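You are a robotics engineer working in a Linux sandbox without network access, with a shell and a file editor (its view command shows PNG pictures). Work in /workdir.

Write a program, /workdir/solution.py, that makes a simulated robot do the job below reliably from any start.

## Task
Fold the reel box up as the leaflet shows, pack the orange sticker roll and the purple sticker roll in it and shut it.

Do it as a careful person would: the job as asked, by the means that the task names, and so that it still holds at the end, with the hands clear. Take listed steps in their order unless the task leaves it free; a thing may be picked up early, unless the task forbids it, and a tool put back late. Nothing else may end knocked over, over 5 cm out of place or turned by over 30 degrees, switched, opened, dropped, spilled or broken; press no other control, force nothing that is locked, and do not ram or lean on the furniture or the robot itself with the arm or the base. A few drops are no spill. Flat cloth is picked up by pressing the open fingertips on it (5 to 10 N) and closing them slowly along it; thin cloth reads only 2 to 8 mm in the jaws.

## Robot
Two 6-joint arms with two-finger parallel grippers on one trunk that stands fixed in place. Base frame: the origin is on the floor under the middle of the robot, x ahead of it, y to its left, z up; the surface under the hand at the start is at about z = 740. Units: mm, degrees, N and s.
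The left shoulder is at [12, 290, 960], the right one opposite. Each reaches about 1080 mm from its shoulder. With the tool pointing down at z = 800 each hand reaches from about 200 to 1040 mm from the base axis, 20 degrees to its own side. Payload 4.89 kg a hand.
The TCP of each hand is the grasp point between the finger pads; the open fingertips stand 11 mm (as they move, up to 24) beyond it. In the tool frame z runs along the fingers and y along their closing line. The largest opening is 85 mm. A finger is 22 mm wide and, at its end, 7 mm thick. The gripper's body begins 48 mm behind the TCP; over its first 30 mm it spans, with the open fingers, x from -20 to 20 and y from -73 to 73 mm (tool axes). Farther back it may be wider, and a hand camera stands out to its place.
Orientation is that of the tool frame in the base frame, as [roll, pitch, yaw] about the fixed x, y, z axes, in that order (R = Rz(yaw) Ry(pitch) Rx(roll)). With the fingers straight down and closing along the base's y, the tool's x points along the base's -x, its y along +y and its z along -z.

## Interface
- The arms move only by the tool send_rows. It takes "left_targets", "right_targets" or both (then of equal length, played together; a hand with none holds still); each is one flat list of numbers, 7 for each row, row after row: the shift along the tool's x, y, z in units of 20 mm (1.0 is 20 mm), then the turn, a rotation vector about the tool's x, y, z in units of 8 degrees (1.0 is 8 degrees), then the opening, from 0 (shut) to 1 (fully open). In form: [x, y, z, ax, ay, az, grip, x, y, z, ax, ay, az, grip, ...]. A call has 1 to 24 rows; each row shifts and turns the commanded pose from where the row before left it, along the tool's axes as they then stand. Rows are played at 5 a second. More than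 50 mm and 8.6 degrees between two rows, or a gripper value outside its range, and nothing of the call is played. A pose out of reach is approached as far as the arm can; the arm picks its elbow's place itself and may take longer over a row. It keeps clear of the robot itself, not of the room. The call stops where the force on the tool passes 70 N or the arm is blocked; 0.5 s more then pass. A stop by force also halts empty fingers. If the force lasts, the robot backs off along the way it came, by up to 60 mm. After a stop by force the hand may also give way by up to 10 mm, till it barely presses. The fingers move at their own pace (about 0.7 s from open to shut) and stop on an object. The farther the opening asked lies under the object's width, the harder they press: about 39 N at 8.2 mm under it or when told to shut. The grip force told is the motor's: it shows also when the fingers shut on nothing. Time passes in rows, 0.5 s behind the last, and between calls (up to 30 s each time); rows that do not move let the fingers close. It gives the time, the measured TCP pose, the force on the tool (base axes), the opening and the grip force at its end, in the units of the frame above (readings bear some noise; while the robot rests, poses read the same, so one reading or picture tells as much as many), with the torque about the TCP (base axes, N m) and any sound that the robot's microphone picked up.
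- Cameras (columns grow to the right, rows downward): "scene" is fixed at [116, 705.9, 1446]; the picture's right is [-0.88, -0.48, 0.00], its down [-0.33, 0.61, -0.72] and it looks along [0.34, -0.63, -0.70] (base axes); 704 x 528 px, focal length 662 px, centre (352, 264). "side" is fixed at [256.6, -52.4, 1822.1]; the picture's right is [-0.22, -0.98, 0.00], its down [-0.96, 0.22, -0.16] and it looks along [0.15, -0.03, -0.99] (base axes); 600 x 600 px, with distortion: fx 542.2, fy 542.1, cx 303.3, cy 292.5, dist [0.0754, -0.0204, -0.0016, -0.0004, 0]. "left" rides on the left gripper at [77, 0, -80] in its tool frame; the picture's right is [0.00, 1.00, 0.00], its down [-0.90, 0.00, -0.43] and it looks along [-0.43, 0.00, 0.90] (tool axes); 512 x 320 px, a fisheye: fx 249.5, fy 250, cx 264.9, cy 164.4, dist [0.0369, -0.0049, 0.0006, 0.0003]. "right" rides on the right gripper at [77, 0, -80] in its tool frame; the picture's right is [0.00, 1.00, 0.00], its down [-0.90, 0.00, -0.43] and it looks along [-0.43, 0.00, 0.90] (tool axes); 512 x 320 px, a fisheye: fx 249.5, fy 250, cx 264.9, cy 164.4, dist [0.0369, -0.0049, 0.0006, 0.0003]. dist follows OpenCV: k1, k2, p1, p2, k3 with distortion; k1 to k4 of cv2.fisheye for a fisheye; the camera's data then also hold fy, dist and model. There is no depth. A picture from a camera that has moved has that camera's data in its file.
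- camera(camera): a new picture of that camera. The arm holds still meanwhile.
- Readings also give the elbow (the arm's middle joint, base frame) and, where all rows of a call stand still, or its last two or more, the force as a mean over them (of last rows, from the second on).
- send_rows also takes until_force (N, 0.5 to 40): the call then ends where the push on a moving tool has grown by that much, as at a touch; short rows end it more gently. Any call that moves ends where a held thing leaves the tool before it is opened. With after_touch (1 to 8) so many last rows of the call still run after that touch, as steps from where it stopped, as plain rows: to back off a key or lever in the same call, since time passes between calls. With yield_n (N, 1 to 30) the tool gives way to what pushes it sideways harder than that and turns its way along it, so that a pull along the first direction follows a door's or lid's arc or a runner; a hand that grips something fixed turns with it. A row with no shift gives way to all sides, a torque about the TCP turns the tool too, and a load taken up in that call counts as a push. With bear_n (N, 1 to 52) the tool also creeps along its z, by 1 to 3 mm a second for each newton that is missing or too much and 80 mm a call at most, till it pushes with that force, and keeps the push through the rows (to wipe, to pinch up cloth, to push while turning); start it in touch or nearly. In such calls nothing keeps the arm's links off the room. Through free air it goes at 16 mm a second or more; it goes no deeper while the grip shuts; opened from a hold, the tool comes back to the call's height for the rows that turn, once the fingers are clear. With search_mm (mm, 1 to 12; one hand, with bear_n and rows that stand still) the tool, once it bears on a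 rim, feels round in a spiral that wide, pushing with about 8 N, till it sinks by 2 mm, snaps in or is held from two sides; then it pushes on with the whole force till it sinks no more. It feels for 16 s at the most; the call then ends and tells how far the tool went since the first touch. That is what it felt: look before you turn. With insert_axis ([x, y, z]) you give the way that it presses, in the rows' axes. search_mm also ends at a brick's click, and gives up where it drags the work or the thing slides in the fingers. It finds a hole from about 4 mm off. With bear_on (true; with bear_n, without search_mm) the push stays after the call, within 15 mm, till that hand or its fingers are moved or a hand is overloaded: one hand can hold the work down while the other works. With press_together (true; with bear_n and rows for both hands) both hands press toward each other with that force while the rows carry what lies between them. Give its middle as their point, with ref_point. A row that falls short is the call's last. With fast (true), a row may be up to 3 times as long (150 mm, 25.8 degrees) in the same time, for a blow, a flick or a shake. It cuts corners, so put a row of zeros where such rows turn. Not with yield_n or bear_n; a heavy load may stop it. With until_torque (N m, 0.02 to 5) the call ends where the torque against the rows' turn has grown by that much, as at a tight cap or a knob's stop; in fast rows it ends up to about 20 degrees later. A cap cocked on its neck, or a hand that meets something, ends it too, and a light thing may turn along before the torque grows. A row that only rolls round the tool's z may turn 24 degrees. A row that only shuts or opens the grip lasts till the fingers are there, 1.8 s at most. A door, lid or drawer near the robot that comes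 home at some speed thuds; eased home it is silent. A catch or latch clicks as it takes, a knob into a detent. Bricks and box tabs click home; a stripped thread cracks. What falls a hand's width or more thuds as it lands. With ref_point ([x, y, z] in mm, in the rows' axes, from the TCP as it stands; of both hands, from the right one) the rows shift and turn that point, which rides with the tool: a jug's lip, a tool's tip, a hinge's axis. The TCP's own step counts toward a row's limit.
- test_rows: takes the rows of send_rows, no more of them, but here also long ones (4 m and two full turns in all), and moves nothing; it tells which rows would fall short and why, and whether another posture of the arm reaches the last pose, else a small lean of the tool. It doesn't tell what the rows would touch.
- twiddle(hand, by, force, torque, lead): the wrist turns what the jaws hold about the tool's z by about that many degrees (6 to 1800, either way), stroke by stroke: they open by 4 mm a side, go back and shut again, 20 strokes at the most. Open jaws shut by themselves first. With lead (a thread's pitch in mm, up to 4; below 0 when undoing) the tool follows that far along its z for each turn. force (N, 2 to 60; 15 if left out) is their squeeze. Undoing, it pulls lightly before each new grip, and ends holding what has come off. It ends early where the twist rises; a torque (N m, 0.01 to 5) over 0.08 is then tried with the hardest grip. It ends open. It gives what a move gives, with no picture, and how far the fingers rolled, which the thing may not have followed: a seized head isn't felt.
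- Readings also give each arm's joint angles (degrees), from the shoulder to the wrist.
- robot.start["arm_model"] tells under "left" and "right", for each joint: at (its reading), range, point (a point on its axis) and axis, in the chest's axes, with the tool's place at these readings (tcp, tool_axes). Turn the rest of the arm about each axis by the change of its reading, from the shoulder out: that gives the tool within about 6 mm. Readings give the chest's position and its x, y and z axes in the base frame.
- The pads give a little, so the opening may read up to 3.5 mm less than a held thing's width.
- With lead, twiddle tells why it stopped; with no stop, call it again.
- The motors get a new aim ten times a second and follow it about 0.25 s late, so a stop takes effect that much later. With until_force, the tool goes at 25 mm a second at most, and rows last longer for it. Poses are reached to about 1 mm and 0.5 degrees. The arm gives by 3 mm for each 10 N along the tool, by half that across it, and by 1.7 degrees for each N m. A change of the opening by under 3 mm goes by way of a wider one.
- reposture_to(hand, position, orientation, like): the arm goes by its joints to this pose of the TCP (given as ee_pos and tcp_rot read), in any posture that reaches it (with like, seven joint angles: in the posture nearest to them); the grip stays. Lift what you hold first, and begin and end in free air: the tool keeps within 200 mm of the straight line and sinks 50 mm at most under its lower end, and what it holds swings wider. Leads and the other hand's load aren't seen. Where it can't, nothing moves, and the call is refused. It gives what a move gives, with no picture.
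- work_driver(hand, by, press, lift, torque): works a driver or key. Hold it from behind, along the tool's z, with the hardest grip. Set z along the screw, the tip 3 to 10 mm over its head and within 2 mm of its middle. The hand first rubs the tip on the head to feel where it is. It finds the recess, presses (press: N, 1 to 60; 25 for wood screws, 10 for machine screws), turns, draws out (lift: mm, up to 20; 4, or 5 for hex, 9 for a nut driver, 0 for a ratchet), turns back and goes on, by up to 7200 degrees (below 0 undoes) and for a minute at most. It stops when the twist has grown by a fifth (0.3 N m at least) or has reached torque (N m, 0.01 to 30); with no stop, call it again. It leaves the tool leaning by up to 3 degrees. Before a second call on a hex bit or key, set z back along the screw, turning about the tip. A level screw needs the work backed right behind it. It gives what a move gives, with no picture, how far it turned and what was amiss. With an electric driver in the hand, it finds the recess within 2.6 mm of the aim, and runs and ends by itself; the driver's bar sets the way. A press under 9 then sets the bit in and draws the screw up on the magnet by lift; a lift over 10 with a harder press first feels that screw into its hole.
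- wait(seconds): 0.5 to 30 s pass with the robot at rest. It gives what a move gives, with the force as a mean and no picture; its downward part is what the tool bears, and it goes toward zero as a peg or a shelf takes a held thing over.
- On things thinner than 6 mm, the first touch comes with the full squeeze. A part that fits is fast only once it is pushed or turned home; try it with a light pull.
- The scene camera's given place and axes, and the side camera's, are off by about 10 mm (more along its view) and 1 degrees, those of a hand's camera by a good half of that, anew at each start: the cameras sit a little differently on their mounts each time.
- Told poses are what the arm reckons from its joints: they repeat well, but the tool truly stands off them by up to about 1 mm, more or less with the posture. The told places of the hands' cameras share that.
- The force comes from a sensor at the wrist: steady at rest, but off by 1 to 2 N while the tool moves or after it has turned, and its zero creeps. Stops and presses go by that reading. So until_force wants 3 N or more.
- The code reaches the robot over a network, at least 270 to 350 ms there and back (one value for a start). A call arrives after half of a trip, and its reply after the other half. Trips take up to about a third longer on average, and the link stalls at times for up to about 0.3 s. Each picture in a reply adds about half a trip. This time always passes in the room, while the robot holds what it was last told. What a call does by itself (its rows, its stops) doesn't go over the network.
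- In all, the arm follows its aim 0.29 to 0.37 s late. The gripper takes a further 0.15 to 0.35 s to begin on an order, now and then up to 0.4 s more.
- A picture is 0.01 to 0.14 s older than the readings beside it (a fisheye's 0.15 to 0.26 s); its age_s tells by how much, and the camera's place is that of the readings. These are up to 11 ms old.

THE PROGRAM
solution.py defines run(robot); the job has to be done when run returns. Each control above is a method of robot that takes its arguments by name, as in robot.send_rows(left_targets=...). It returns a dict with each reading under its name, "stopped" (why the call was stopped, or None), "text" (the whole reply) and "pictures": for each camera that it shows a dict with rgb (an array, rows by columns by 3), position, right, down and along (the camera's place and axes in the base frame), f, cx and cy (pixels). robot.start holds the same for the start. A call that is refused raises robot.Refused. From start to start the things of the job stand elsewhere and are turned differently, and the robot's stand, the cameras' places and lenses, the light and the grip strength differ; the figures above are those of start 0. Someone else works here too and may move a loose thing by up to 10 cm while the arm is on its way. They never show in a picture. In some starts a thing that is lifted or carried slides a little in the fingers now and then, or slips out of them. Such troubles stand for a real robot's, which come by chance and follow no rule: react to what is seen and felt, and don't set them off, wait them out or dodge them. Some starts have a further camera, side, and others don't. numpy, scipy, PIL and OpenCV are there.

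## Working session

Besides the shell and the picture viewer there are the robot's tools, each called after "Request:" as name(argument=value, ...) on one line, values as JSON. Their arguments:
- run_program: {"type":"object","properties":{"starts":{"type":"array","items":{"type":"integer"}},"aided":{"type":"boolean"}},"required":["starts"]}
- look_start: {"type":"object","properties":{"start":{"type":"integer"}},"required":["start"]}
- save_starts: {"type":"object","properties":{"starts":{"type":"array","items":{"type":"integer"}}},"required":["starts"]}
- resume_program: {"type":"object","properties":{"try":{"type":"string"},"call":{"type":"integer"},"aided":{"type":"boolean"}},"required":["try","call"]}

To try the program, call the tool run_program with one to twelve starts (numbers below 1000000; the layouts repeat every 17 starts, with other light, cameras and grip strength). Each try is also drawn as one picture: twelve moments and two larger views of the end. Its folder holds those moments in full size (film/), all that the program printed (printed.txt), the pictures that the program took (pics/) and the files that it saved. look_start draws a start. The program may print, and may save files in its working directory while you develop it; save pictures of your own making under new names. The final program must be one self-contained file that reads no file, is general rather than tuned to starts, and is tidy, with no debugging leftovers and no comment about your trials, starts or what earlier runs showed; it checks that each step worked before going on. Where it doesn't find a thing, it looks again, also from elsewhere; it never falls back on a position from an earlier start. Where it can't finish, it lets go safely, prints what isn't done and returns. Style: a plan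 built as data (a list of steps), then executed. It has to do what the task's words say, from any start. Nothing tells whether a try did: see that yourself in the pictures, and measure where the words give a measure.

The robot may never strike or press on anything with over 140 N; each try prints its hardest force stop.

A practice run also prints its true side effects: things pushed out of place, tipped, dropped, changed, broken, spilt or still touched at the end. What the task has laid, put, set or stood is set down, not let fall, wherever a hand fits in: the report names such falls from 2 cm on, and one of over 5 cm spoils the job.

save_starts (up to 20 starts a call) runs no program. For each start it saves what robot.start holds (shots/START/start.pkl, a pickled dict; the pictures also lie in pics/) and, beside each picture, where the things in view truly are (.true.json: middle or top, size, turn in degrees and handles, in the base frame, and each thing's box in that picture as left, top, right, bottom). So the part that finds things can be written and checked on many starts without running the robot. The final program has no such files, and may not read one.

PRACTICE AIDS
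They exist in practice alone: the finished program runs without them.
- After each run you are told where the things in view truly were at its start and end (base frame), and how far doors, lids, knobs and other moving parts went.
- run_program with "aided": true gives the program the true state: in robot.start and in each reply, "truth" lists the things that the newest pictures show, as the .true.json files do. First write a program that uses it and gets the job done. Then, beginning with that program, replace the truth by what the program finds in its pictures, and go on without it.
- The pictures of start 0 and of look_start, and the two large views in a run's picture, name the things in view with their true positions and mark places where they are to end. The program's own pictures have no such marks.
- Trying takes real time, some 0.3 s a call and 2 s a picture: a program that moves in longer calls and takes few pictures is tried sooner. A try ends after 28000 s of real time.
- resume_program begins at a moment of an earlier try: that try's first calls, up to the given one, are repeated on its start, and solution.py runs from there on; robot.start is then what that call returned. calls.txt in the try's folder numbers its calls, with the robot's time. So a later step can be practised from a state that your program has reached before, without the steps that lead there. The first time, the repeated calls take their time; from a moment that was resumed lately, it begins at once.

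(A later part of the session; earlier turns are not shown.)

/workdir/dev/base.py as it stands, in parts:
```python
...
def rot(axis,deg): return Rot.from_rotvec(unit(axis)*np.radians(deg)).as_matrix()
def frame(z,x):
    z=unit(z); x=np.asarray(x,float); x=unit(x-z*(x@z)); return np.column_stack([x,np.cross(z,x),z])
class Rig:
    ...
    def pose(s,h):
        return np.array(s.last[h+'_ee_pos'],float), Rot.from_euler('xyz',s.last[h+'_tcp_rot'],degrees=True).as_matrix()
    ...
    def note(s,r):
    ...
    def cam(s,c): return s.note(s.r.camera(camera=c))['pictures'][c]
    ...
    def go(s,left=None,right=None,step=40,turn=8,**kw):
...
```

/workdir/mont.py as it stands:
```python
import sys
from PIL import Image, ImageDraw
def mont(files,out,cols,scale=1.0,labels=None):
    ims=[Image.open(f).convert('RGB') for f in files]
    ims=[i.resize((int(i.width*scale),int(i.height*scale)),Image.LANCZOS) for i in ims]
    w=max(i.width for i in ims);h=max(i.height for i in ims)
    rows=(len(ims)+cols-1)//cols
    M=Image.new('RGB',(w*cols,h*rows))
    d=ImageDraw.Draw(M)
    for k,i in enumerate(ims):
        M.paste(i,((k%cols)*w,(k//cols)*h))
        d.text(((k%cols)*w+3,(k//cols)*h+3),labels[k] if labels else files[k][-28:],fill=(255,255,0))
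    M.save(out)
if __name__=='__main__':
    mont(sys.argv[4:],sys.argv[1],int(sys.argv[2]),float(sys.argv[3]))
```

Request:
run_program(starts=[7], aided=true)

```text
start 7: the program ran to its end; ended at 14 s after 11 calls; force stops 0; side effects: none; picture: runs/002_start7/film.png
truly, at the start (base frame, mm): reel box middle [437.0, 64.0, 741.0], turned 9.0 degrees; sticker roll middle [389.0, -202.0, 750.0], turned 72.0 degrees; reel box inside top [437.0, 65.0, 743.0], turned 9.0 degrees; sticker roll middle [595.0, -358.0, 750.0], turned 42.0 degrees; reel box right side middle [534.0, 79.0, 741.0], turned to -0.0 degrees (shut 90.0, open 0.0); reel box right back ear middle [519.0, 180.0, 741.0], turned to 0.0 degrees (shut 90.0, open 0.0); reel box right front ear middle [550.0, -25.0, 741.0], turned to -0.0 degrees (shut 90.0, open 0.0); reel box back wall middle [422.0, 166.0, 741.0], turned to -0.0 degrees (shut 90.0, open 0.0); reel box front wall middle [453.0, -39.0, 741.0], turned to -0.0 degrees (shut 90.0, open 0.0); reel box right lid wing middle [493.0, 279.0, 741.0], turned to 0.0 degrees (shut 90.0, open 0.0); reel box wall top middle [457.0, -66.0, 741.0], turned to -0.0 degrees (shut 90.0, open 0.0); reel box inner wall middle [461.0, -92.0, 741.0], turned to 0.0 degrees (shut 90.0, open 0.0); reel box left side middle [340.0, 49.0, 741.0], turned to -0.0 degrees (shut 90.0, open 0.0); reel box lid middle [407.0, 262.0, 741.0], turned to 0.0 degrees (shut 90.0, open 0.0); leaflet middle [830.0, -30.0, 873.0], turned -86.0 degrees; reel box left back ear middle [325.0, 150.0, 741.0], turned to 0.0 degrees (shut 90.0, open 0.0)
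truly, at the end (base frame, mm): reel box middle [437.0, 64.0, 741.0], turned 9.0 degrees; sticker roll middle [389.0, -202.0, 750.0], turned 72.0 degrees; reel box inside top [437.0, 65.0, 743.0], turned 9.0 degrees; sticker roll middle [595.0, -358.0, 750.0], turned 42.0 degrees; leaflet middle [830.0, -30.0, 873.0], turned -86.0 degrees; reel box right front ear middle [550.0, -25.0, 741.0], turned to -0.0 degrees (shut 90.0, open 0.0); reel box right side middle [534.0, 79.0, 741.0], turned to -0.0 degrees (shut 90.0, open 0.0); reel box wall top middle [457.0, -66.0, 741.0], turned to -0.0 degrees (shut 90.0, open 0.0); reel box front wall middle [453.0, -39.0, 741.0], turned to -0.0 degrees (shut 90.0, open 0.0); reel box inner wall middle [461.0, -92.0, 741.0], turned to 0.0 degrees (shut 90.0, open 0.0); reel box right back ear middle [519.0, 180.0, 741.0], turned to 0.0 degrees (shut 90.0, open 0.0); reel box left front ear middle [357.0, -55.0, 741.0], turned to -0.0 degrees (shut 90.0, open 0.0); reel box back wall middle [422.0, 166.0, 741.0], turned to -0.0 degrees (shut 90.0, open 0.0)
truly, parts that move: reel box right side turns from 90 (shut) to 0 (open) degrees: -0 at the start, -0 to -0 on the way, -0 at the end; reel box right back ear turns from 90 (shut) to 0 (open) degrees: 0 at the start, 0 to 0 on the way, 0 at the end; reel box right front ear turns from 90 (shut) to 0 (open) degrees: -0 at the start, -0 to -0 on the way, -0 at the end; reel box back wall turns from 90 (shut) to 0 (open) degrees: -0 at the start, -0 to -0 on the way, -0 at the end; reel box front wall turns from 90 (shut) to 0 (open) degrees: -0 at the start, -0 to -0 on the way, -0 at the end; reel box right lid wing turns from 90 (shut) to 0 (open) degrees: 0 at the start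, 0 to 0 on the way, 0 at the end; reel box wall top turns from 90 (shut) to 0 (open) degrees: -0 at the start, -0 to -0 on the way, -0 at the end; reel box inner wall turns from 90 (shut) to 0 (open) degrees: 0 at the start, 0 to 0 on the way, 0 at the end
urns', 'axis': [-0.99, -0.15, 0.0], 'pivot': [450.0, -15.0, 741.0], 'now': -0.0, 'shut_open': [90.0, 0.0]}, {'name': 'reel box wall top', 'centre': [457.0, -66.0, 741.0], 'moves': 'turns', 'axis': [-0.99, -0.15, 0.0], 'pivot': [457.0, -62.0, 741.0], 'now': -0.0, 'shut_open': [90.0, 0.0]}, {'name': 'reel box right front ear', 'centre': [550.0, -25.0, 741.0], 'handles': [[550.0, -48.0, 741.0]], 'moves': 'turns', 'axis': [-0.99, -0.15, 0.0], 'pivot': [547.0, 4.0, 741.0], 'now': -0.0, 'shut_open': [90.0, 0.0]}, {'name': 'reel box inner wall', 'centre': [461.0, -92.0, 741.0], 'handles': [[464.0, -108.0, 741.0]], 'moves': 'turns', 'axis': [-0.99, -0.15, 0.0], 'pivot': [458.0, -69.0, 741.0], 'now': 0.0, 'shut_open': [90.0, 0.0]}, {'name': 'reel box right side', 'centre': [534.0, 79.0, 741.0], 'moves': 'turns', 'axis': [0.15, -0.99, 0.0], 'pivot': [511.0, 75.0, 741.0], 'now': -0.0, 'shut_open': [90.0, 0.0]}, {'name': 'reel box left front ear', 'centre': [357.0, -55.0, 741.0], 'handles': [[370.0, -76.0, 741.0]], 'moves': 'turns', 'axis': [-0.99, -0.15, 0.0], 'pivot': [351.0, -26.0, 741.0], 'now': -0.0, 'shut_open': [90.0, 0.0]}, {'name': 'reel box left side', 'centre': [340.0, 49.0, 741.0], 'moves': 'turns', 'axis': [-0.15, 0.99, 0.0], 'pivot': [364.0, 52.0, 741.0], 'now': -0.0, 'shut_open': [90.0, 0.0]}, {'name': 'reel box back wall', 'centre': [422.0, 166.0, 741.0], 'moves': 'turns', 'axis': [0.99, 0.15, 0.0], 'pivot': [425.0, 142.0, 741.0], 'now': -0.0, 'shut_open': [90.0, 0.0]}, {'name': 'reel box right back ear', 'centre':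 [519.0, 180.0, 741.0], 'handles': [[511.0, 200.0, 741.0]], 'moves': 'turns', 'axis': [0.99, 0.15, 0.0], 'pivot': [523.0, 153.0, 741.0], 'now': 0.0, 'shut_open': [90.0, 0.0]}, {'name': 'reel box left back ear', 'centre': [325.0, 150.0, 741.0], 'handles': [[331.0, 172.0, 741.0]], 'moves': 'turns', 'axis': [0.99, 0.15, 0.0], 'pivot': [328.0, 123.0, 741.0], 'now': 0.0, 'shut_open': [90.0, 0.0]}, {'name': 'reel box lid', 'centre': [407.0, 262.0, 741.0], 'moves': 'turns', 'axis': [0.99, 0.15, 0.0], 'pivot': [418.0, 189.0, 741.0], 'now': 0.0, 'shut_open': [90.0, 0.0]}, {'name': 'reel box right lid wing', 'centre': [493.0, 279.0, 741.0], 'handles': [[505.0, 292.0, 741.0]], 'moves': 'turns', 'axis': [0.15, -0.99, 0.0], 'pivot': [475.0, 273.0, 741.0], 'now': 0.0, 'shut_open': [90.0, 0.0]}], 'pictures': {}}
 t 13.2 | l [ 660.1  -30.4 1049.8] err [ 0.8 -0.4 -0.6] F [-0.3  0.4 -0.3] w 85.3 | r [ 539.3 -411.4  994.5] err [0. 0. 0.] F [0.2 0.6 0.7] w 85.3
```

```bash
cd /workdir; ls runs runs/002_start7 runs/002_start7/*; cat runs/002_start7/calls.txt; cut -c1-400 runs/002_start7/printed.txt | head -60; python3 mont.py /tmp/a.png 2 1.8 $(ls runs/002_start7/pics/*left.png | tail -5)
```

```text
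runs/002_start7/calls.txt
runs/002_start7/film.png
runs/002_start7/printed.txt
runs/002_start7/solution.py

runs:
002_start7

runs/002_start7:
calls.txt
film
film.png
pics
printed.txt
solution.py

runs/002_start7/film:
00_0s.png
01_0s.png
02_7s.png
03_7s.png
04_7s.png
05_7s.png
06_13s.png
07_13s.png
08_13s.png
09_13s.png
10_14s.png
11_14s.png

runs/002_start7/pics:
000_left.json
000_left.png
000_right.json
000_right.png
000_scene.json
000_scene.png
000_side.json
000_side.png
002_left.json
002_left.png
004_left.json
004_left.png
007_left.json
007_left.png
009_left.json
009_left.png
013_left.json
013_left.png
1 1.6 s send_rows
2 2.0 s camera
3 4.5 s send_rows
4 5.0 s camera
5 7.3 s send_rows
6 7.7 s camera
7 9.4 s send_rows
8 9.9 s camera
9 10.4 s test_rows
10 13.2 s send_rows
11 13.7 s camera
[{'name': 'reel box', 'centre': [437.0, 64.0, 741.0], 'size': [148.0, 158.0, 3.0], 'yaw': 9.0, 'tilt': 0, 'foot_top_z': [740.0, 743.0]}, {'name': 'sticker roll', 'centre': [389.0, -202.0, 750.0], 'size': [54.0, 51.0, 20.0], 'yaw': 72.0, 'tilt': 0, 'foot_top_z': [740.0, 760.0]}, {'name': 'reel box inside', 'top': [437.0, 65.0, 743.0], 'size': [121.0, 121.0], 'yaw': 9.0}, {'name': 'sticker roll', 'c
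 t 1.6 | l [ 459.3  148.5 1014.9] err [ 0.1 -0.   0.2] F [-0.3 -0.4  0. ] w 85.3 | r [ 539.4 -411.4  994.5] err [0.1 0.  0. ] F [-0.5  0.1 -0.2] w 85.3
t: 1.6
left_ee_pos: [459.3, 148.5, 1014.9]
left_tcp_rot: [-180.0, -25.3, -170.9]
left_force: [-0.3, -0.4, 0.0]
left_moment: [0.05, -0.03, 0.0]
left_grip_width: 85.3
left_grasp_force: 0.1
left_joint angles: [13.2, 10.4, 0.0, 95.0, 81.8, 80.7, 20.4]
left_elbow: [133.0, 395.9, 1378.1]
right_ee_pos: [539.4, -411.4, 994.5]
right_tcp_rot: [180.0, 0.0, -180.0]
right_force: [-0.5, 0.1, -0.2]
right_moment: [-0.02, -0.07, -0.01]
right_grip_width: 85.3
right_grasp_force: 0.0
right_joint angles: [-15.2, -0.3, 0.0, 112.6, 112.3, 90.0, -15.2]
right_elbow: [58.9, -413.1, 1384.7]
left joints allow a turn about the tool's z of: [190.0, -150.0]
chest position: [0.0, -0.2, 959.9]
chest axes: [[1.0, 0.0, 0.0], [0.0, 1.0, 0.0], [0.0, 0.0, 1.0]]
dict_keys(['stopped', 'text', 't', 'left_ee_pos', 'left_tcp_rot', 'left_force', 'left_moment', 'left_grip_width', 'left_grasp_force', 'left_joint angles', 'left_elbow', 'right_ee_pos', 'right_tcp_rot', 'right_force', 'right_moment', 'right_grip_width', 'right_grasp_force', 'right_joint angles', 'right_elbow', "left joints allow a turn about the tool's z of", 'chest position', 'chest axes', 'truth'
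dict_keys(['stopped', 'text', 'taken', 'truth', 'pictures'])
taken
 t 4.5 | l [437.3 286.9 854. ] err [-0.   0.1 -0.7] F [-0.2 -0.5 -0.1] w 85.3 | r [ 539.4 -411.4  994.6] err [0.1 0.  0.1] F [-0.5  0.6  0.2] w 85.3
t: 4.5
left_ee_pos: [437.3, 286.9, 854.0]
left_tcp_rot: [-179.9, -25.5, -170.9]
left_force: [-0.2, -0.5, -0.1]
left_moment: [0.04, -0.02, -0.02]
left_grip_width: 85.3
left_grasp_force: 0.0
left_joint angles: [-2.1, 12.5, 0.0, 119.0, 106.1, 86.9, 6.3]
left_elbow: [152.1, 416.1, 1375.0]
right_ee_pos: [539.4, -411.4, 994.6]
right_tcp_rot: [180.0, 0.0, -180.0]
right_force: [-0.5, 0.6, 0.2]
right_moment: [-0.09, -0.07, -0.03]
right_grip_width: 85.3
right_grasp_force: 0.1
right_joint angles: [-15.2, -0.3, 0.0, 112.6, 112.3, 90.0, -15.3]
right_elbow: [58.9, -413.1, 1384.7]
left joints allow a turn about the tool's z of: [180.0, -160.0]
chest position: [0.0, -0.2, 959.9]
chest axes: [[1.0, 0.0, 0.0], [0.0, 1.0, 0.0], [0.0, 0.0, 1.0]]
dict_keys(['stopped', 'text', 't', 'left_ee_pos', 'left_tcp_rot', 'left_force', 'left_moment', 'left_grip_width', 'left_grasp_force', 'left_joint angles', 'left_elbow', 'right_ee_pos', 'right_tcp_rot', 'right_force', 'right_moment', 'right_grip_width', 'right_grasp_force', 'right_joint angles', 'right_elbow', "left joints allow a turn about the tool's z of", 'chest position', 'chest axes', 'truth'
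dict_keys(['stopped', 'text', 'taken', 'truth', 'pictures'])
taken
 t 7.3 | l [472.2  68.7 853.9] err [ 0.4 -0.8 -0.8] F [-0.2 -0.4 -0.2] w 85.3 | r [ 539.4 -411.5  994.5] err [ 0.1 -0.1  0. ] F [0.2 0.4 0.1] w 85.3
t: 7.3
left_ee_pos: [472.2, 68.7, 853.9]
left_tcp_rot: [179.7, -25.4, -170.9]
left_force: [-0.2, -0.4, -0.2]
left_moment: [0.02, 0.0, 0.01]
left_grip_width: 85.3
left_grasp_force: 0.1
left_joint angles: [20.5, 26.5, 0.0, 99.3, 103.2, 78.0, 27.2]
left_elbow: [234.9, 346.9, 1340.1]
right_ee_pos: [539.4, -411.5, 994.5]
```

View /tmp/a.png

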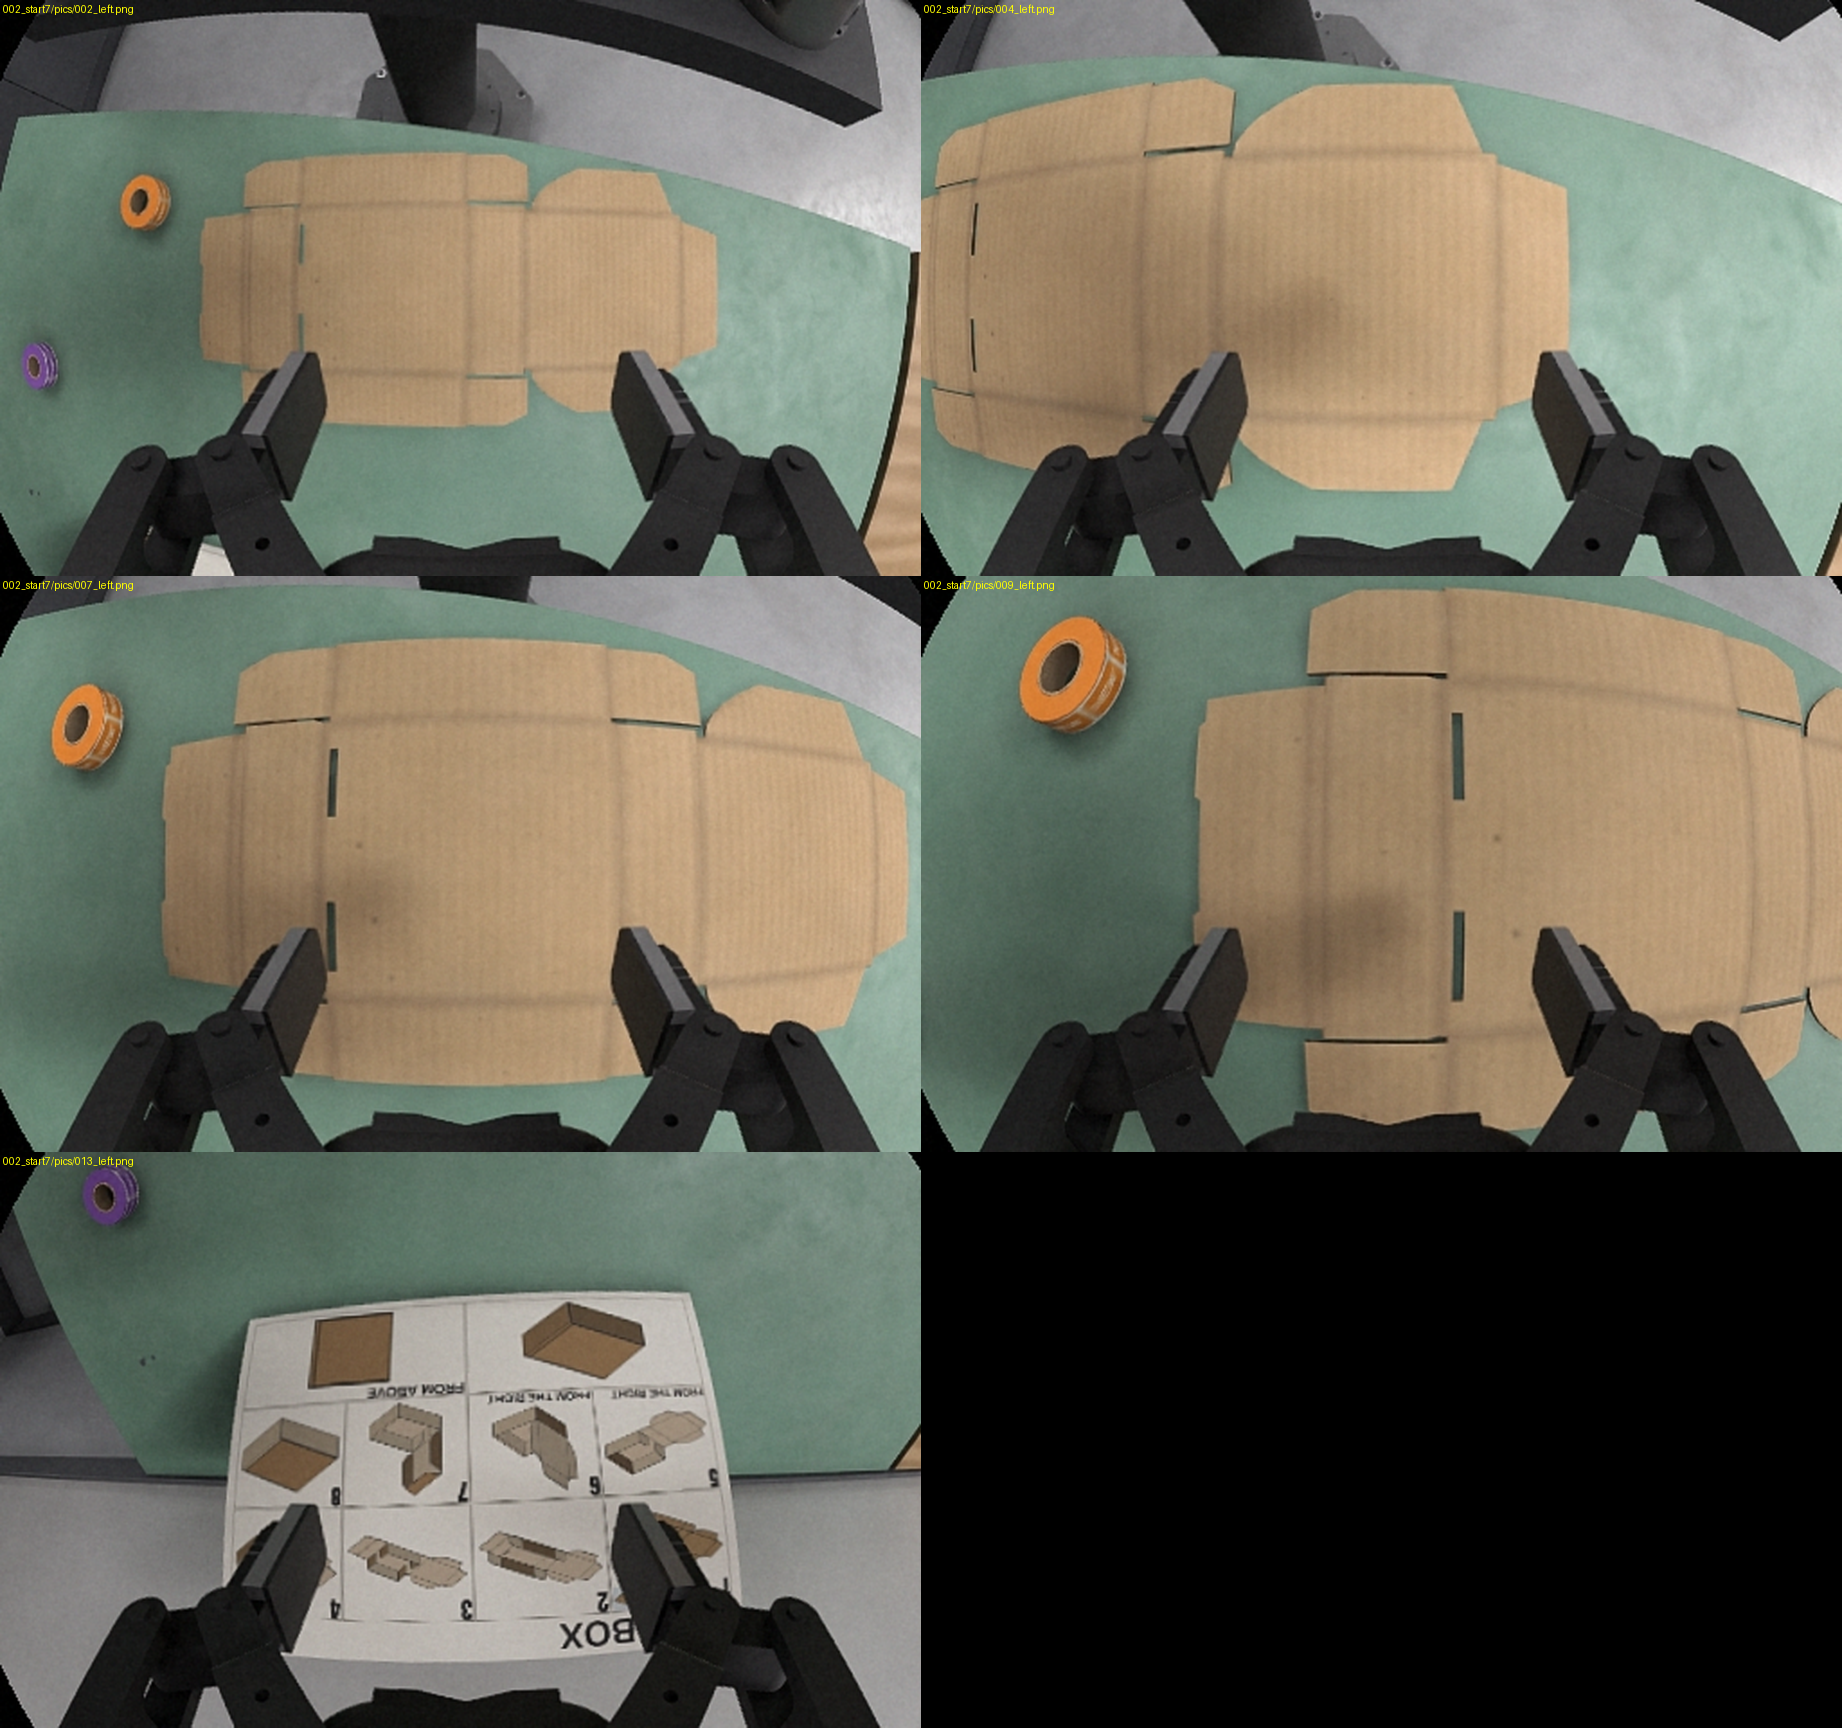

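View /workdir/runs/002_start7/film.png

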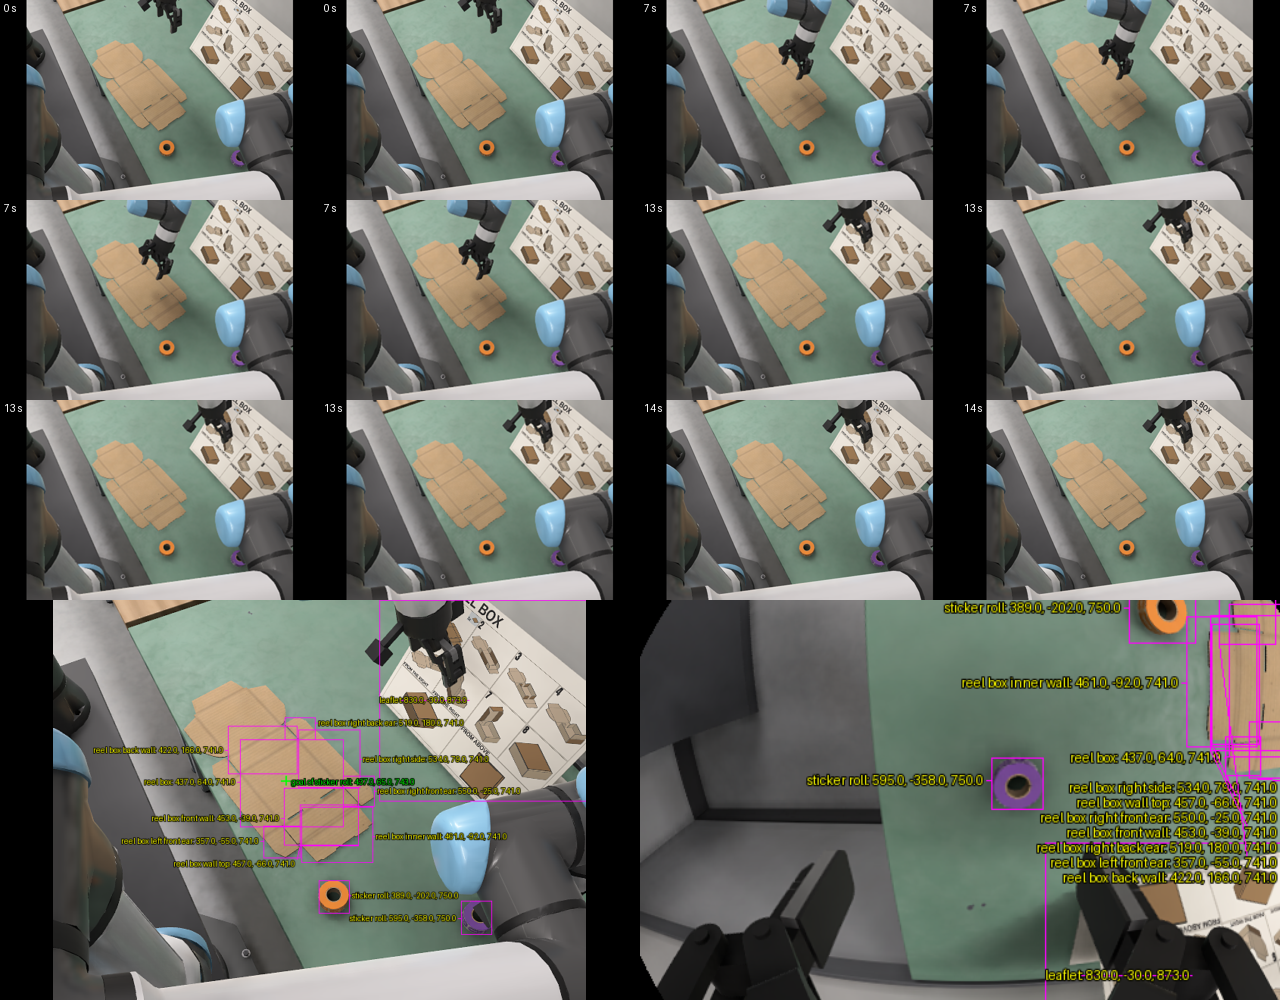

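```bash
cd /workdir; cat > geo.py <<'E'
import json,glob,numpy as np
from collections import defaultdict
np.set_printoptions(precision=2,suppress=True)
D=[]
for i in range(17):
    T={}
    for f in glob.glob(f'shots/{i}/pics/*.true.json'):
        for t in json.load(open(f))['things']:
            if t['name'].startswith('reel'):
                n=t['name'][9:] or 'base'
                for k in ('centre','pivot'):
                    if k in t: T[n,k]=np.array(t[k][:2])
                if n=='base': yaw=t['yaw']
    D.append([T,np.radians(yaw),T['base','centre'].copy()])
for it in range(10):
    M=defaultdict(list)
    for T,a,c in D:
        R=np.array([[np.cos(a),-np.sin(a)],[np.sin(a),np.cos(a)]])
        for k,v in T.items(): M[k].append(R.T@(v-c))
    M={k:np.mean(v,0) for k,v in M.items()}
    o=M['base','centre']; M={k:v-o for k,v in M.items()}
    for d in D:
        T=d[0]; A=np.array([M[k] for k in T]);Bv=np.array(list(T.values()))
        a0=A-A.mean(0);b0=Bv-Bv.mean(0)
        a=np.arctan2((a0[:,0]*b0[:,1]-a0[:,1]*b0[:,0]).sum(),(a0*b0).sum())
        R=np.array([[np.cos(a),-np.sin(a)],[np.sin(a),np.cos(a)]])
        d[1]=a;d[2]=Bv.mean(0)-R@A.mean(0)
for k in sorted(M): print(k,M[k])
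for i,d in enumerate(D): print(i,d[2],np.degrees(d[1]).round(2))
E
python3 geo.py
cat > cams.py <<'E'
import json,numpy as np,cv2
def load(path):
    c=json.load(open(path[:-4]+'.json')); c={k:(np.array(v) if isinstance(v,list) else v) for k,v in c.items()}
    c['rgb']=cv2.imread(path)[:,:,::-1].copy(); return c
def project(c,P):
    d=np.asarray(P,float)-c['position']; x=d@c['right'];y=d@c['down'];z=d@c['along']
    m=c.get('model'); fy=c.get('fy',c['f'])
    if m=='fisheye':
        r=np.hypot(x,y)+1e-9; th=np.arctan2(r,z); k=c['dist']; t2=th*th
        s=th*(1+t2*(k[0]+t2*(k[1]+t2*(k[2]+t2*k[3]))))/r; u,v=x*s,y*s
    else:
        u,v=x/z,y/z
        if m=='radial':
            k=c['dist'];r2=u*u+v*v;s=1+r2*(k[0]+r2*(k[1]+r2*k[4]))
            u,v=u*s+2*k[2]*u*v+k[3]*(r2+2*u*u),v*s+k[2]*(r2+2*v*v)+2*k[3]*u*v
    return np.stack([c['f']*u+c['cx'],fy*v+c['cy']],-1)
E
```

```text
('back wall', 'centre') [  0.15 103.1 ]
('back wall', 'pivot') [ 0.09 78.91]
('base', 'centre') [0. 0.]
('front wall', 'centre') [  -0.19 -103.32]
('front wall', 'pivot') [ -0.09 -79.27]
('inner wall', 'centre') [   0.07 -157.74]
('inner wall', 'pivot') [   0.09 -134.03]
('left back ear', 'centre') [-98.14 102.52]
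('left back ear', 'pivot') [-98.97  75.59]
('left front ear', 'centre') [ -98.17 -105.17]
('left front ear', 'pivot') [-98.61 -75.83]
('left lid wing', 'centre') [-87.76 204.3 ]
('left lid wing', 'pivot') [-69.55 201.3 ]
('left side', 'centre') [-98.35  -0.11]
('left side', 'pivot') [-74.1   -0.08]
('lid', 'centre') [  0.01 200.97]
('lid', 'pivot') [  0.1  127.01]
('lid flap', 'centre') [ -0.04 294.51]
('lid flap', 'pivot') [  0.07 274.94]
('right back ear', 'centre') [ 97.96 102.65]
('right back ear', 'pivot') [98.67 75.57]
('right front ear', 'centre') [  98.02 -105.04]
('right front ear', 'pivot') [ 98.79 -75.83]
('right lid wing', 'centre') [ 87.91 204.13]
('right lid wing', 'pivot') [ 69.49 201.18]
('right side', 'centre') [98.14 -0.1 ]
('right side', 'pivot') [74.06 -0.25]
('wall top', 'centre') [  -0.07 -130.74]
('wall top', 'pivot') [  -0.01 -127.18]
0 [328.92  63.44] -16.53
1 [402.76 109.05] 8.15
2 [644.51 142.91] 30.09
3 [505.93 255.68] 4.62
4 [729.93 169.23] -61.56
5 [696.29 158.08] -40.88
6 [726.87  91.34] -169.36
7 [437.36  63.66] 8.79
8 [511.06 233.04] -12.12
9 [405.95 164.08] 23.03
10 [392.29 135.14] 26.48
11 [396.89 117.74] -9.46
12 [432.99 136.1 ] -18.25
13 [349.35 149.81] -12.15
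14 [408.56 241.87] -14.23
15 [426.7  147.27] -7.93
16 [401.83 170.1 ] -24.55
```

```bash
cd /workdir; cat > rect.py <<'E'
from cams import *
a=np.radians(8.79);R=np.array([[np.cos(a),-np.sin(a)],[np.sin(a),np.cos(a)]])
def rect(path,y0,y1,S=4):
    c=load(path)
    Y,X=np.meshgrid(np.arange(y0,y1,1/S),np.arange(-135,135,1/S))
    P=np.stack([X,Y],-1)@R.T+[437.36,63.66]
    P=np.concatenate([P,np.full(X.shape+(1,),742.8)],-1)
    uv=project(c,P).astype(np.float32)
    im=cv2.remap(c['rgb'],uv[...,0],uv[...,1],cv2.INTER_CUBIC)[:,:,::-1].copy()
    for y in range(-200,340,20):
        cv2.line(im,(int((y-y0)*S),0),(int((y-y0)*S),12),(0,0,0)); cv2.putText(im,str(y),(int((y-y0)*S)-12,25),0,.4,(0,0,0))
        for x in range(-120,121,20): cv2.drawMarker(im,(int((y-y0)*S),int((x+135)*S)),(255,0,0),0,5)
    for x in range(-120,121,20): cv2.putText(im,str(x),(0,int((x+135)*S)+4),0,.4,(0,0,0))
    return im
cv2.imwrite('/tmp/a.png',np.hstack([rect('runs/002_start7/pics/009_left.png',-200,-20,3.5),rect('runs/002_start7/pics/004_left.png',50,330,3.5)]))
E
python3 rect.py
```

```text
(no output)
```

View /tmp/a.png

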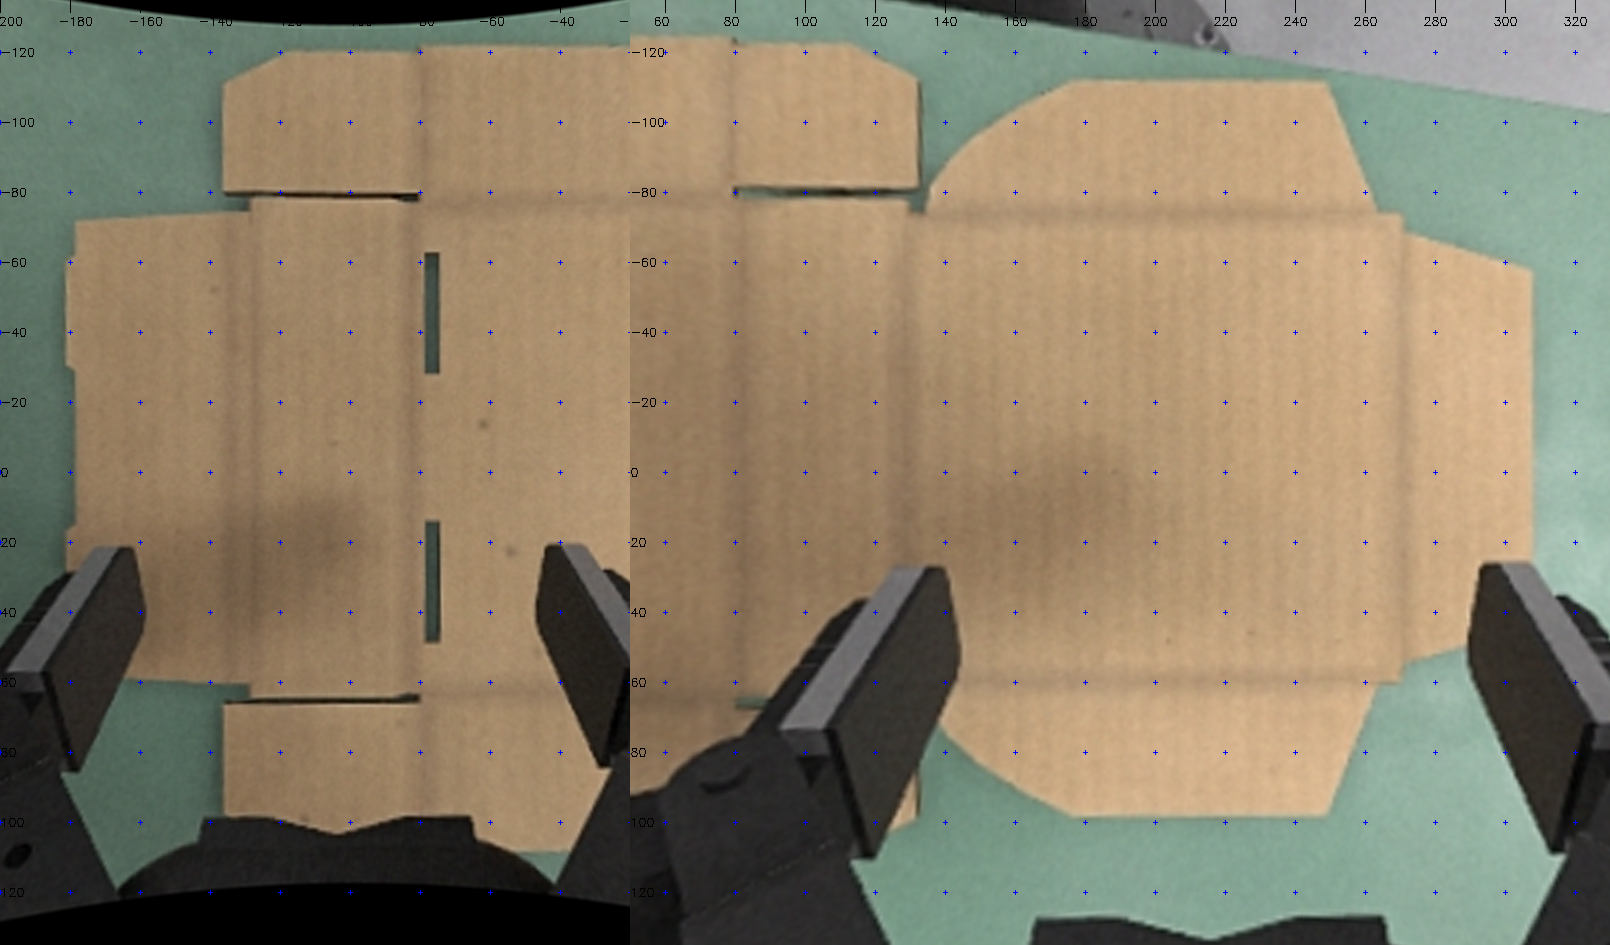

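```bash
cd /workdir; cat >> dev/base.py <<'E'
def tipoff(w): return 11+np.sqrt(57.5**2-(37-(85.4-w)/2)**2)-44
PARTS=['left side','right side','left front ear','right front ear','left back ear','right back ear','front wall','wall top','inner wall','back wall','lid','left lid wing','right lid wing','lid flap']
def ang(g,tag='',cam=None):
    if cam: g.cam(cam)
    b=g.T['reel box']
    print('   ',tag,'box',b['centre'],b['yaw'],b['tilt'],' '.join(f"{''.join(w[0] for w in n.split())}={g.T[n]['now']:.0f}" for n in PARTS if n in g.T))
class Box:
    def __init__(s,x,y,yaw,z=740): s.o=np.array([x,y,z],float); s.R=rot([0,0,1],yaw)
    def p(s,*a): return s.o+s.R@np.array(a,float).ravel()
    def inv(s,p): return s.R.T@(np.array(p)-s.o)
    def tool(s,tip,z,x,w=0,off=(0,0)):
        R=s.R@frame(z,x)
        return (s.p(*tip)-R@np.array([off[0],off[1],tipoff(w)]),R,w/85)
def tipin(g,B,h):
    p,R=g.pose(h); return B.inv(p+R[:,2]*tipoff(g.last[h+'_grip_width']))
def st(g,B,tag,h):
    print(tag,h[0],'t',g.last['t'],'tip',tipin(g,B,h),'F',B.R.T@np.array(g.last[h+'_force']),'w',g.last[h+'_grip_width'],'err',B.R.T@(g.pose(h)[0]-g.cmd[h][0]))
E
cat > dev/e2.py <<'E'
def run(robot):
    g=Rig(robot); B=Box(437.36,63.66,8.79)
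    zl=[0,-.45,-1]
    g.go(left=[B.tool((-20,60,120),zl,(-1,0,0)),B.tool((-20,60,15),zl,(-1,0,0))],right=[B.tool((140,-30,120),(0,0,-1),(0,-1,0)),B.tool((140,-30,15),(0,0,-1),(0,-1,0))])
    st(g,B,'above','left');st(g,B,'above','right')
    r=g.go(left=[B.tool((-20,60,-5),zl,(-1,0,0))],until_force=5); st(g,B,'touch','left')
    r=g.go(left=[(None,)]*6,bear_n=25,bear_on=True); st(g,B,'bear','left')
    r=g.go(right=[B.tool((140,-30,-5),(0,0,-1),(0,-1,0))],until_force=4); st(g,B,'touch','right')
    g.note(robot.wait(seconds=.5)); st(g,B,'w','right')
    z0=tipin(g,B,'right')[2]; F=g.last['right_force'][2]
    for z in (z0+.5,z0+1,z0+1.5):
        g.go(right=[B.tool((140,-30,z),(0,0,-1),(0,-1,0))]); st(g,B,'up','right')
    g.cam('right')
    z=0.7
    g.go(right=[B.tool((115,-30,z),(0,0,-1),(0,-1,0))],until_force=6,step=2); st(g,B,'edge','right'); ang(g)
    x0=tipin(g,B,'right')[0]
    for a in (5,10,15,20,25,30):
        a_=np.radians(a)
        g.go(right=[B.tool((x0-48*(1-np.cos(a_))-.3,-30,z+48*np.sin(a_)),(0,0,-1),(0,-1,0))],step=2); st(g,B,f'arc{a}','right'); ang(g,'','right')
    g.go(right=[B.tool((x0+10,-30,z+24),(0,0,-1),(0,-1,0))],step=5); ang(g,'rel','right')
    st(g,B,'','left')
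E
cat dev/base.py dev/e2.py > solution.py
```

```text
(no output)
```

Request:
run_program(starts=[7], aided=true)

```text
start 7: the program ran to its end; ended at 34 s after 24 calls; force stops 0; side effects: reel box is still touched; picture: runs/003_start7/film.png
truly, at the start (base frame, mm): reel box middle [437.0, 64.0, 741.0], turned 9.0 degrees; sticker roll middle [389.0, -202.0, 750.0], turned 72.0 degrees; reel box inside top [437.0, 65.0, 743.0], turned 9.0 degrees; sticker roll middle [595.0, -358.0, 750.0], turned 42.0 degrees; reel box right side middle [534.0, 79.0, 741.0], turned to -0.0 degrees (shut 90.0, open 0.0); reel box right back ear middle [519.0, 180.0, 741.0], turned to 0.0 degrees (shut 90.0, open 0.0); reel box right front ear middle [550.0, -25.0, 741.0], turned to -0.0 degrees (shut 90.0, open 0.0); reel box back wall middle [422.0, 166.0, 741.0], turned to -0.0 degrees (shut 90.0, open 0.0); reel box front wall middle [453.0, -39.0, 741.0], turned to -0.0 degrees (shut 90.0, open 0.0); reel box right lid wing middle [493.0, 279.0, 741.0], turned to 0.0 degrees (shut 90.0, open 0.0); reel box wall top middle [457.0, -66.0, 741.0], turned to -0.0 degrees (shut 90.0, open 0.0); reel box inner wall middle [461.0, -92.0, 741.0], turned to 0.0 degrees (shut 90.0, open 0.0); reel box left side middle [340.0, 49.0, 741.0], turned to -0.0 degrees (shut 90.0, open 0.0); reel box lid middle [407.0, 262.0, 741.0], turned to 0.0 degrees (shut 90.0, open 0.0); leaflet middle [830.0, -30.0, 873.0], turned -86.0 degrees; reel box left back ear middle [325.0, 150.0, 741.0], turned to 0.0 degrees (shut 90.0, open 0.0)
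truly, at the end (base frame, mm): reel box middle [439.0, 61.0, 741.0], turned 9.0 degrees; sticker roll middle [389.0, -202.0, 750.0], turned 72.0 degrees; reel box inside top [439.0, 62.0, 743.0], turned 9.0 degrees; sticker roll middle [595.0, -358.0, 750.0], turned 42.0 degrees; reel box back wall middle [423.0, 163.0, 741.0], turned to 0.2 degrees (shut 90.0, open 0.0); reel box right side middle [536.0, 75.0, 742.0], turned to 0.6 degrees (shut 90.0, open 0.0); reel box left back ear middle [327.0, 148.0, 742.0], turned to 0.1 degrees (shut 90.0, open 0.0); reel box right front ear middle [551.0, -28.0, 742.0], turned to -0.0 degrees (shut 90.0, open 0.0); reel box left side middle [342.0, 46.0, 741.0], turned to 0.1 degrees (shut 90.0, open 0.0); reel box right back ear middle [520.0, 177.0, 742.0], turned to 0.1 degrees (shut 90.0, open 0.0); reel box lid middle [409.0, 260.0, 742.0], turned to -0.2 degrees (shut 90.0, open 0.0); reel box left lid wing middle [321.0, 250.0, 742.0], turned to -0.0 degrees (shut 90.0, open 0.0); reel box front wall middle [454.0, -41.0, 742.0], turned to 0.1 degrees (shut 90.0, open 0.0); reel box right lid wing middle [495.0, 276.0, 742.0], turned to -0.0 degrees (shut 90.0, open 0.0); reel box wall top middle [458.0, -69.0, 742.0], turned to 0.0 degrees (shut 90.0, open 0.0); reel box left front ear middle [358.0, -58.0, 742.0], turned to -0.0 degrees (shut 90.0, open 0.0)
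truly, parts that move: reel box right side turns from 90 (shut) to 0 (open) degrees: -0 at the start, -0 to 0.8 on the way, 0.6 at the end; reel box right back ear turns from 90 (shut) to 0 (open) degrees: 0 at the start, 0 to 0.1 on the way, 0.1 at the end; reel box right front ear turns from 90 (shut) to 0 (open) degrees: -0 at the start, -0 to -0 on the way, -0 at the end; reel box back wall turns from 90 (shut) to 0 (open) degrees: -0 at the start, -0 to 0.2 on the way, 0.2 at the end; reel box front wall turns from 90 (shut) to 0 (open) degrees: -0 at the start, -0 to 0.1 on the way, 0.1 at the end; reel box right lid wing turns from 90 (shut) to 0 (open) degrees: 0 at the start, 0 to 0 on the way, -0 at the end; reel box wall top turns from 90 (shut) to 0 (open) degrees: -0 at the start, -0 to -0 on the way, 0 at the end; reel box inner wall turns from 90 (shut) to 0 (open) degrees: 0 at the start, 0 to 0 on the way, 0 at the end
w lies on the row's line, as far along as the tool got
touch l t 5.8 tip [-20.6  60.1   4. ] F [ 0.1 -0.   1.2] w 0.0 err [0. 0. 0.]
bear l t 8.1 tip [-19.6  58.1   2.6] F [-3.3  7.3 23.1] w 0.0 err [0. 0. 0.]
  STOP stopped in row 1 (right hand): the force on the tool changed by as much as was asked; the commanded pose now lies on the row's line, as far along as the tool got
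touch r t 10.1 tip [138.4 -29.1   0.1] F [-0.4 -1.1 -0.6] w 0.0 err [0. 0. 0.]
w r t 11.4 tip [138.5 -29.1   0.3] F [-0.3 -0.9 -1.1] w 0.0 err [ 0.1 -0.   0.2]
up r t 12.7 tip [140.9 -29.8   0.6] F [-0.3 -0.4 -0.4] w 0.0 err [ 0.9  0.2 -0.2]
up r t 13.9 tip [140.9 -29.8   0.8] F [-0.5 -0.  -0.4] w 0.0 err [ 0.9  0.2 -0.5]
up r t 15.1 tip [140.7 -29.5   1.9] F [-0.4 -0.4 -0.9] w 0.0 err [0.7 0.4 0.1]
  STOP stopped in row 10 (right hand): the force on the tool changed by as much as was asked; the commanded pose now lies on the row's line, as far along as the tool got
edge r t 18.4 tip [129.  -31.    1.1] F [ 1.1 -1.7  0.6] w 0.0 err [0. 0. 0.]
     box [439.0, 61.0, 741.0] 9.0 0 ls=0 rs=1 lfe=-0 rfe=-0 lbe=0 rbe=0 fw=0 wt=0 iw=0 bw=0 l=-0 llw=0 rlw=-0
arc5 r t 19.9 tip [127.7 -28.8   4.9] F [ 0.3  0.1 -0.1] w 0.0 err [-0.7  1.2 -0. ]
     box [439.0, 61.0, 741.0] 9.0 0 ls=0 rs=1 lfe=-0 rfe=-0 lbe=0 rbe=0 fw=0 wt=0 iw=0 bw=0 l=-0 llw=0 rlw=-0
arc10 r t 22.0 tip [127.3 -28.9   8.8] F [-0.2 -0.2 -0.2] w 0.0 err [-0.5  1.1 -0.3]
     box [439.0, 61.0, 741.0] 9.0 0 ls=0 rs=1 lfe=-0 rfe=-0 lbe=0 rbe=0 fw=0 wt=0 iw=0 bw=0 l=-0 llw=0 rlw=-0
arc15 r t 24.3 tip [126.7 -28.6  12.8] F [ 0.2 -0.5  0.2] w 0.0 err [-0.2  1.4 -0.3]
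     box [439.0, 61.0, 741.0] 9.0 0 ls=0 rs=1 lfe=-0 rfe=-0 lbe=0 rbe=0 fw=0 wt=0 iw=0 bw=0 l=-0 llw=0 rlw=-0
arc20 r t 26.6 tip [125.5 -28.7  16.6] F [ 0.1  0.1 -0.1] w 0.0 err [-0.1  1.3 -0.5]
     box [439.0, 61.0, 741.0] 9.0 0 ls=0 rs=1 lfe=-0 rfe=-0 lbe=0 rbe=0 fw=0 wt=0 iw=0 bw=0 l=-0 llw=0 rlw=-0
arc25 r t 28.8 tip [124.3 -29.2  20.9] F [-0.6  0.1  0.1] w 0.0 err [ 0.3  0.8 -0.1]
     box [439.0, 61.0, 741.0] 9.0 0 ls=0 rs=1 lfe=-0 rfe=-0 lbe=0 rbe=0 fw=0 wt=0 iw=0 bw=0 l=-0 llw=0 rlw=-0
arc30 r t 31.0 tip [122.3 -29.1  24.8] F [-0.6  0.1  0.7] w 0.0 err [0.2 0.9 0.1]
     box [439.0, 61.0, 741.0] 9.0 0 ls=0 rs=1 lfe=-0 rfe=-0 lbe=0 rbe=0 fw=0 wt=0 iw=0 bw=0 l=-0 llw=0 rlw=-0
    rel box [439.0, 61.0, 741.0] 9.0 0 ls=0 rs=1 lfe=-0 rfe=-0 lbe=0 rbe=0 fw=0 wt=0 iw=0 bw=0 l=-0 llw=-0 rlw=-0
 l t 33.4 tip [-19.4  56.7   2.5] F [-1.5  5.3 25.5] w 0.0 err [ 0.2 -1.3 -0.2]
```

```bash
cd /workdir; cat > dev/e2.py <<'E'
def run(robot):
    g=Rig(robot); B=Box(437.36,63.66,8.79)
    zl=[0,-.45,-1]; Z=(0,0,-1); X=(1,0,0)
    g.go(left=[B.tool((-20,60,120),zl,(-1,0,0)),B.tool((-20,60,15),zl,(-1,0,0))],right=[B.tool((140,-30,120),Z,(-1,0,0)),B.tool((140,-30,15),Z,(-1,0,0))])
    st(g,B,'above','left');st(g,B,'above','right')
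    for z in (4,2,0,-2,-4):
        r=g.go(left=[B.tool((-20,60,z),zl,(-1,0,0))],step=4); st(g,B,f'l{z}','left')
    for z in (3,1,0,-1,-2,.5):
        r=g.go(right=[B.tool((140,-30,z),Z,(-1,0,0))],step=4); st(g,B,f'r{z}','right')
    for x in (135,133,132,131):
        r=g.go(right=[B.tool((x,-30,z),Z,(-1,0,0))],step=4); st(g,B,f'r{x}','right')
    ang(g,'','right')
    x0=x
    for a in (5,10,15,20,25,30):
        a_=np.radians(a)
        g.go(right=[B.tool((x0-48*(1-np.cos(a_))+1.5*np.sin(a_),-30,z+48*np.sin(a_)),Z,(-1,0,0))],step=2); st(g,B,f'arc{a}','right'); ang(g,'')
    ang(g,'','right')
    g.go(right=[B.tool((x0+10,-30,z+24),Z,(-1,0,0))],step=5); ang(g,'rel','right')
    st(g,B,'','left')
E
cat dev/base.py dev/e2.py > solution.py
```

```text
(no output)
```

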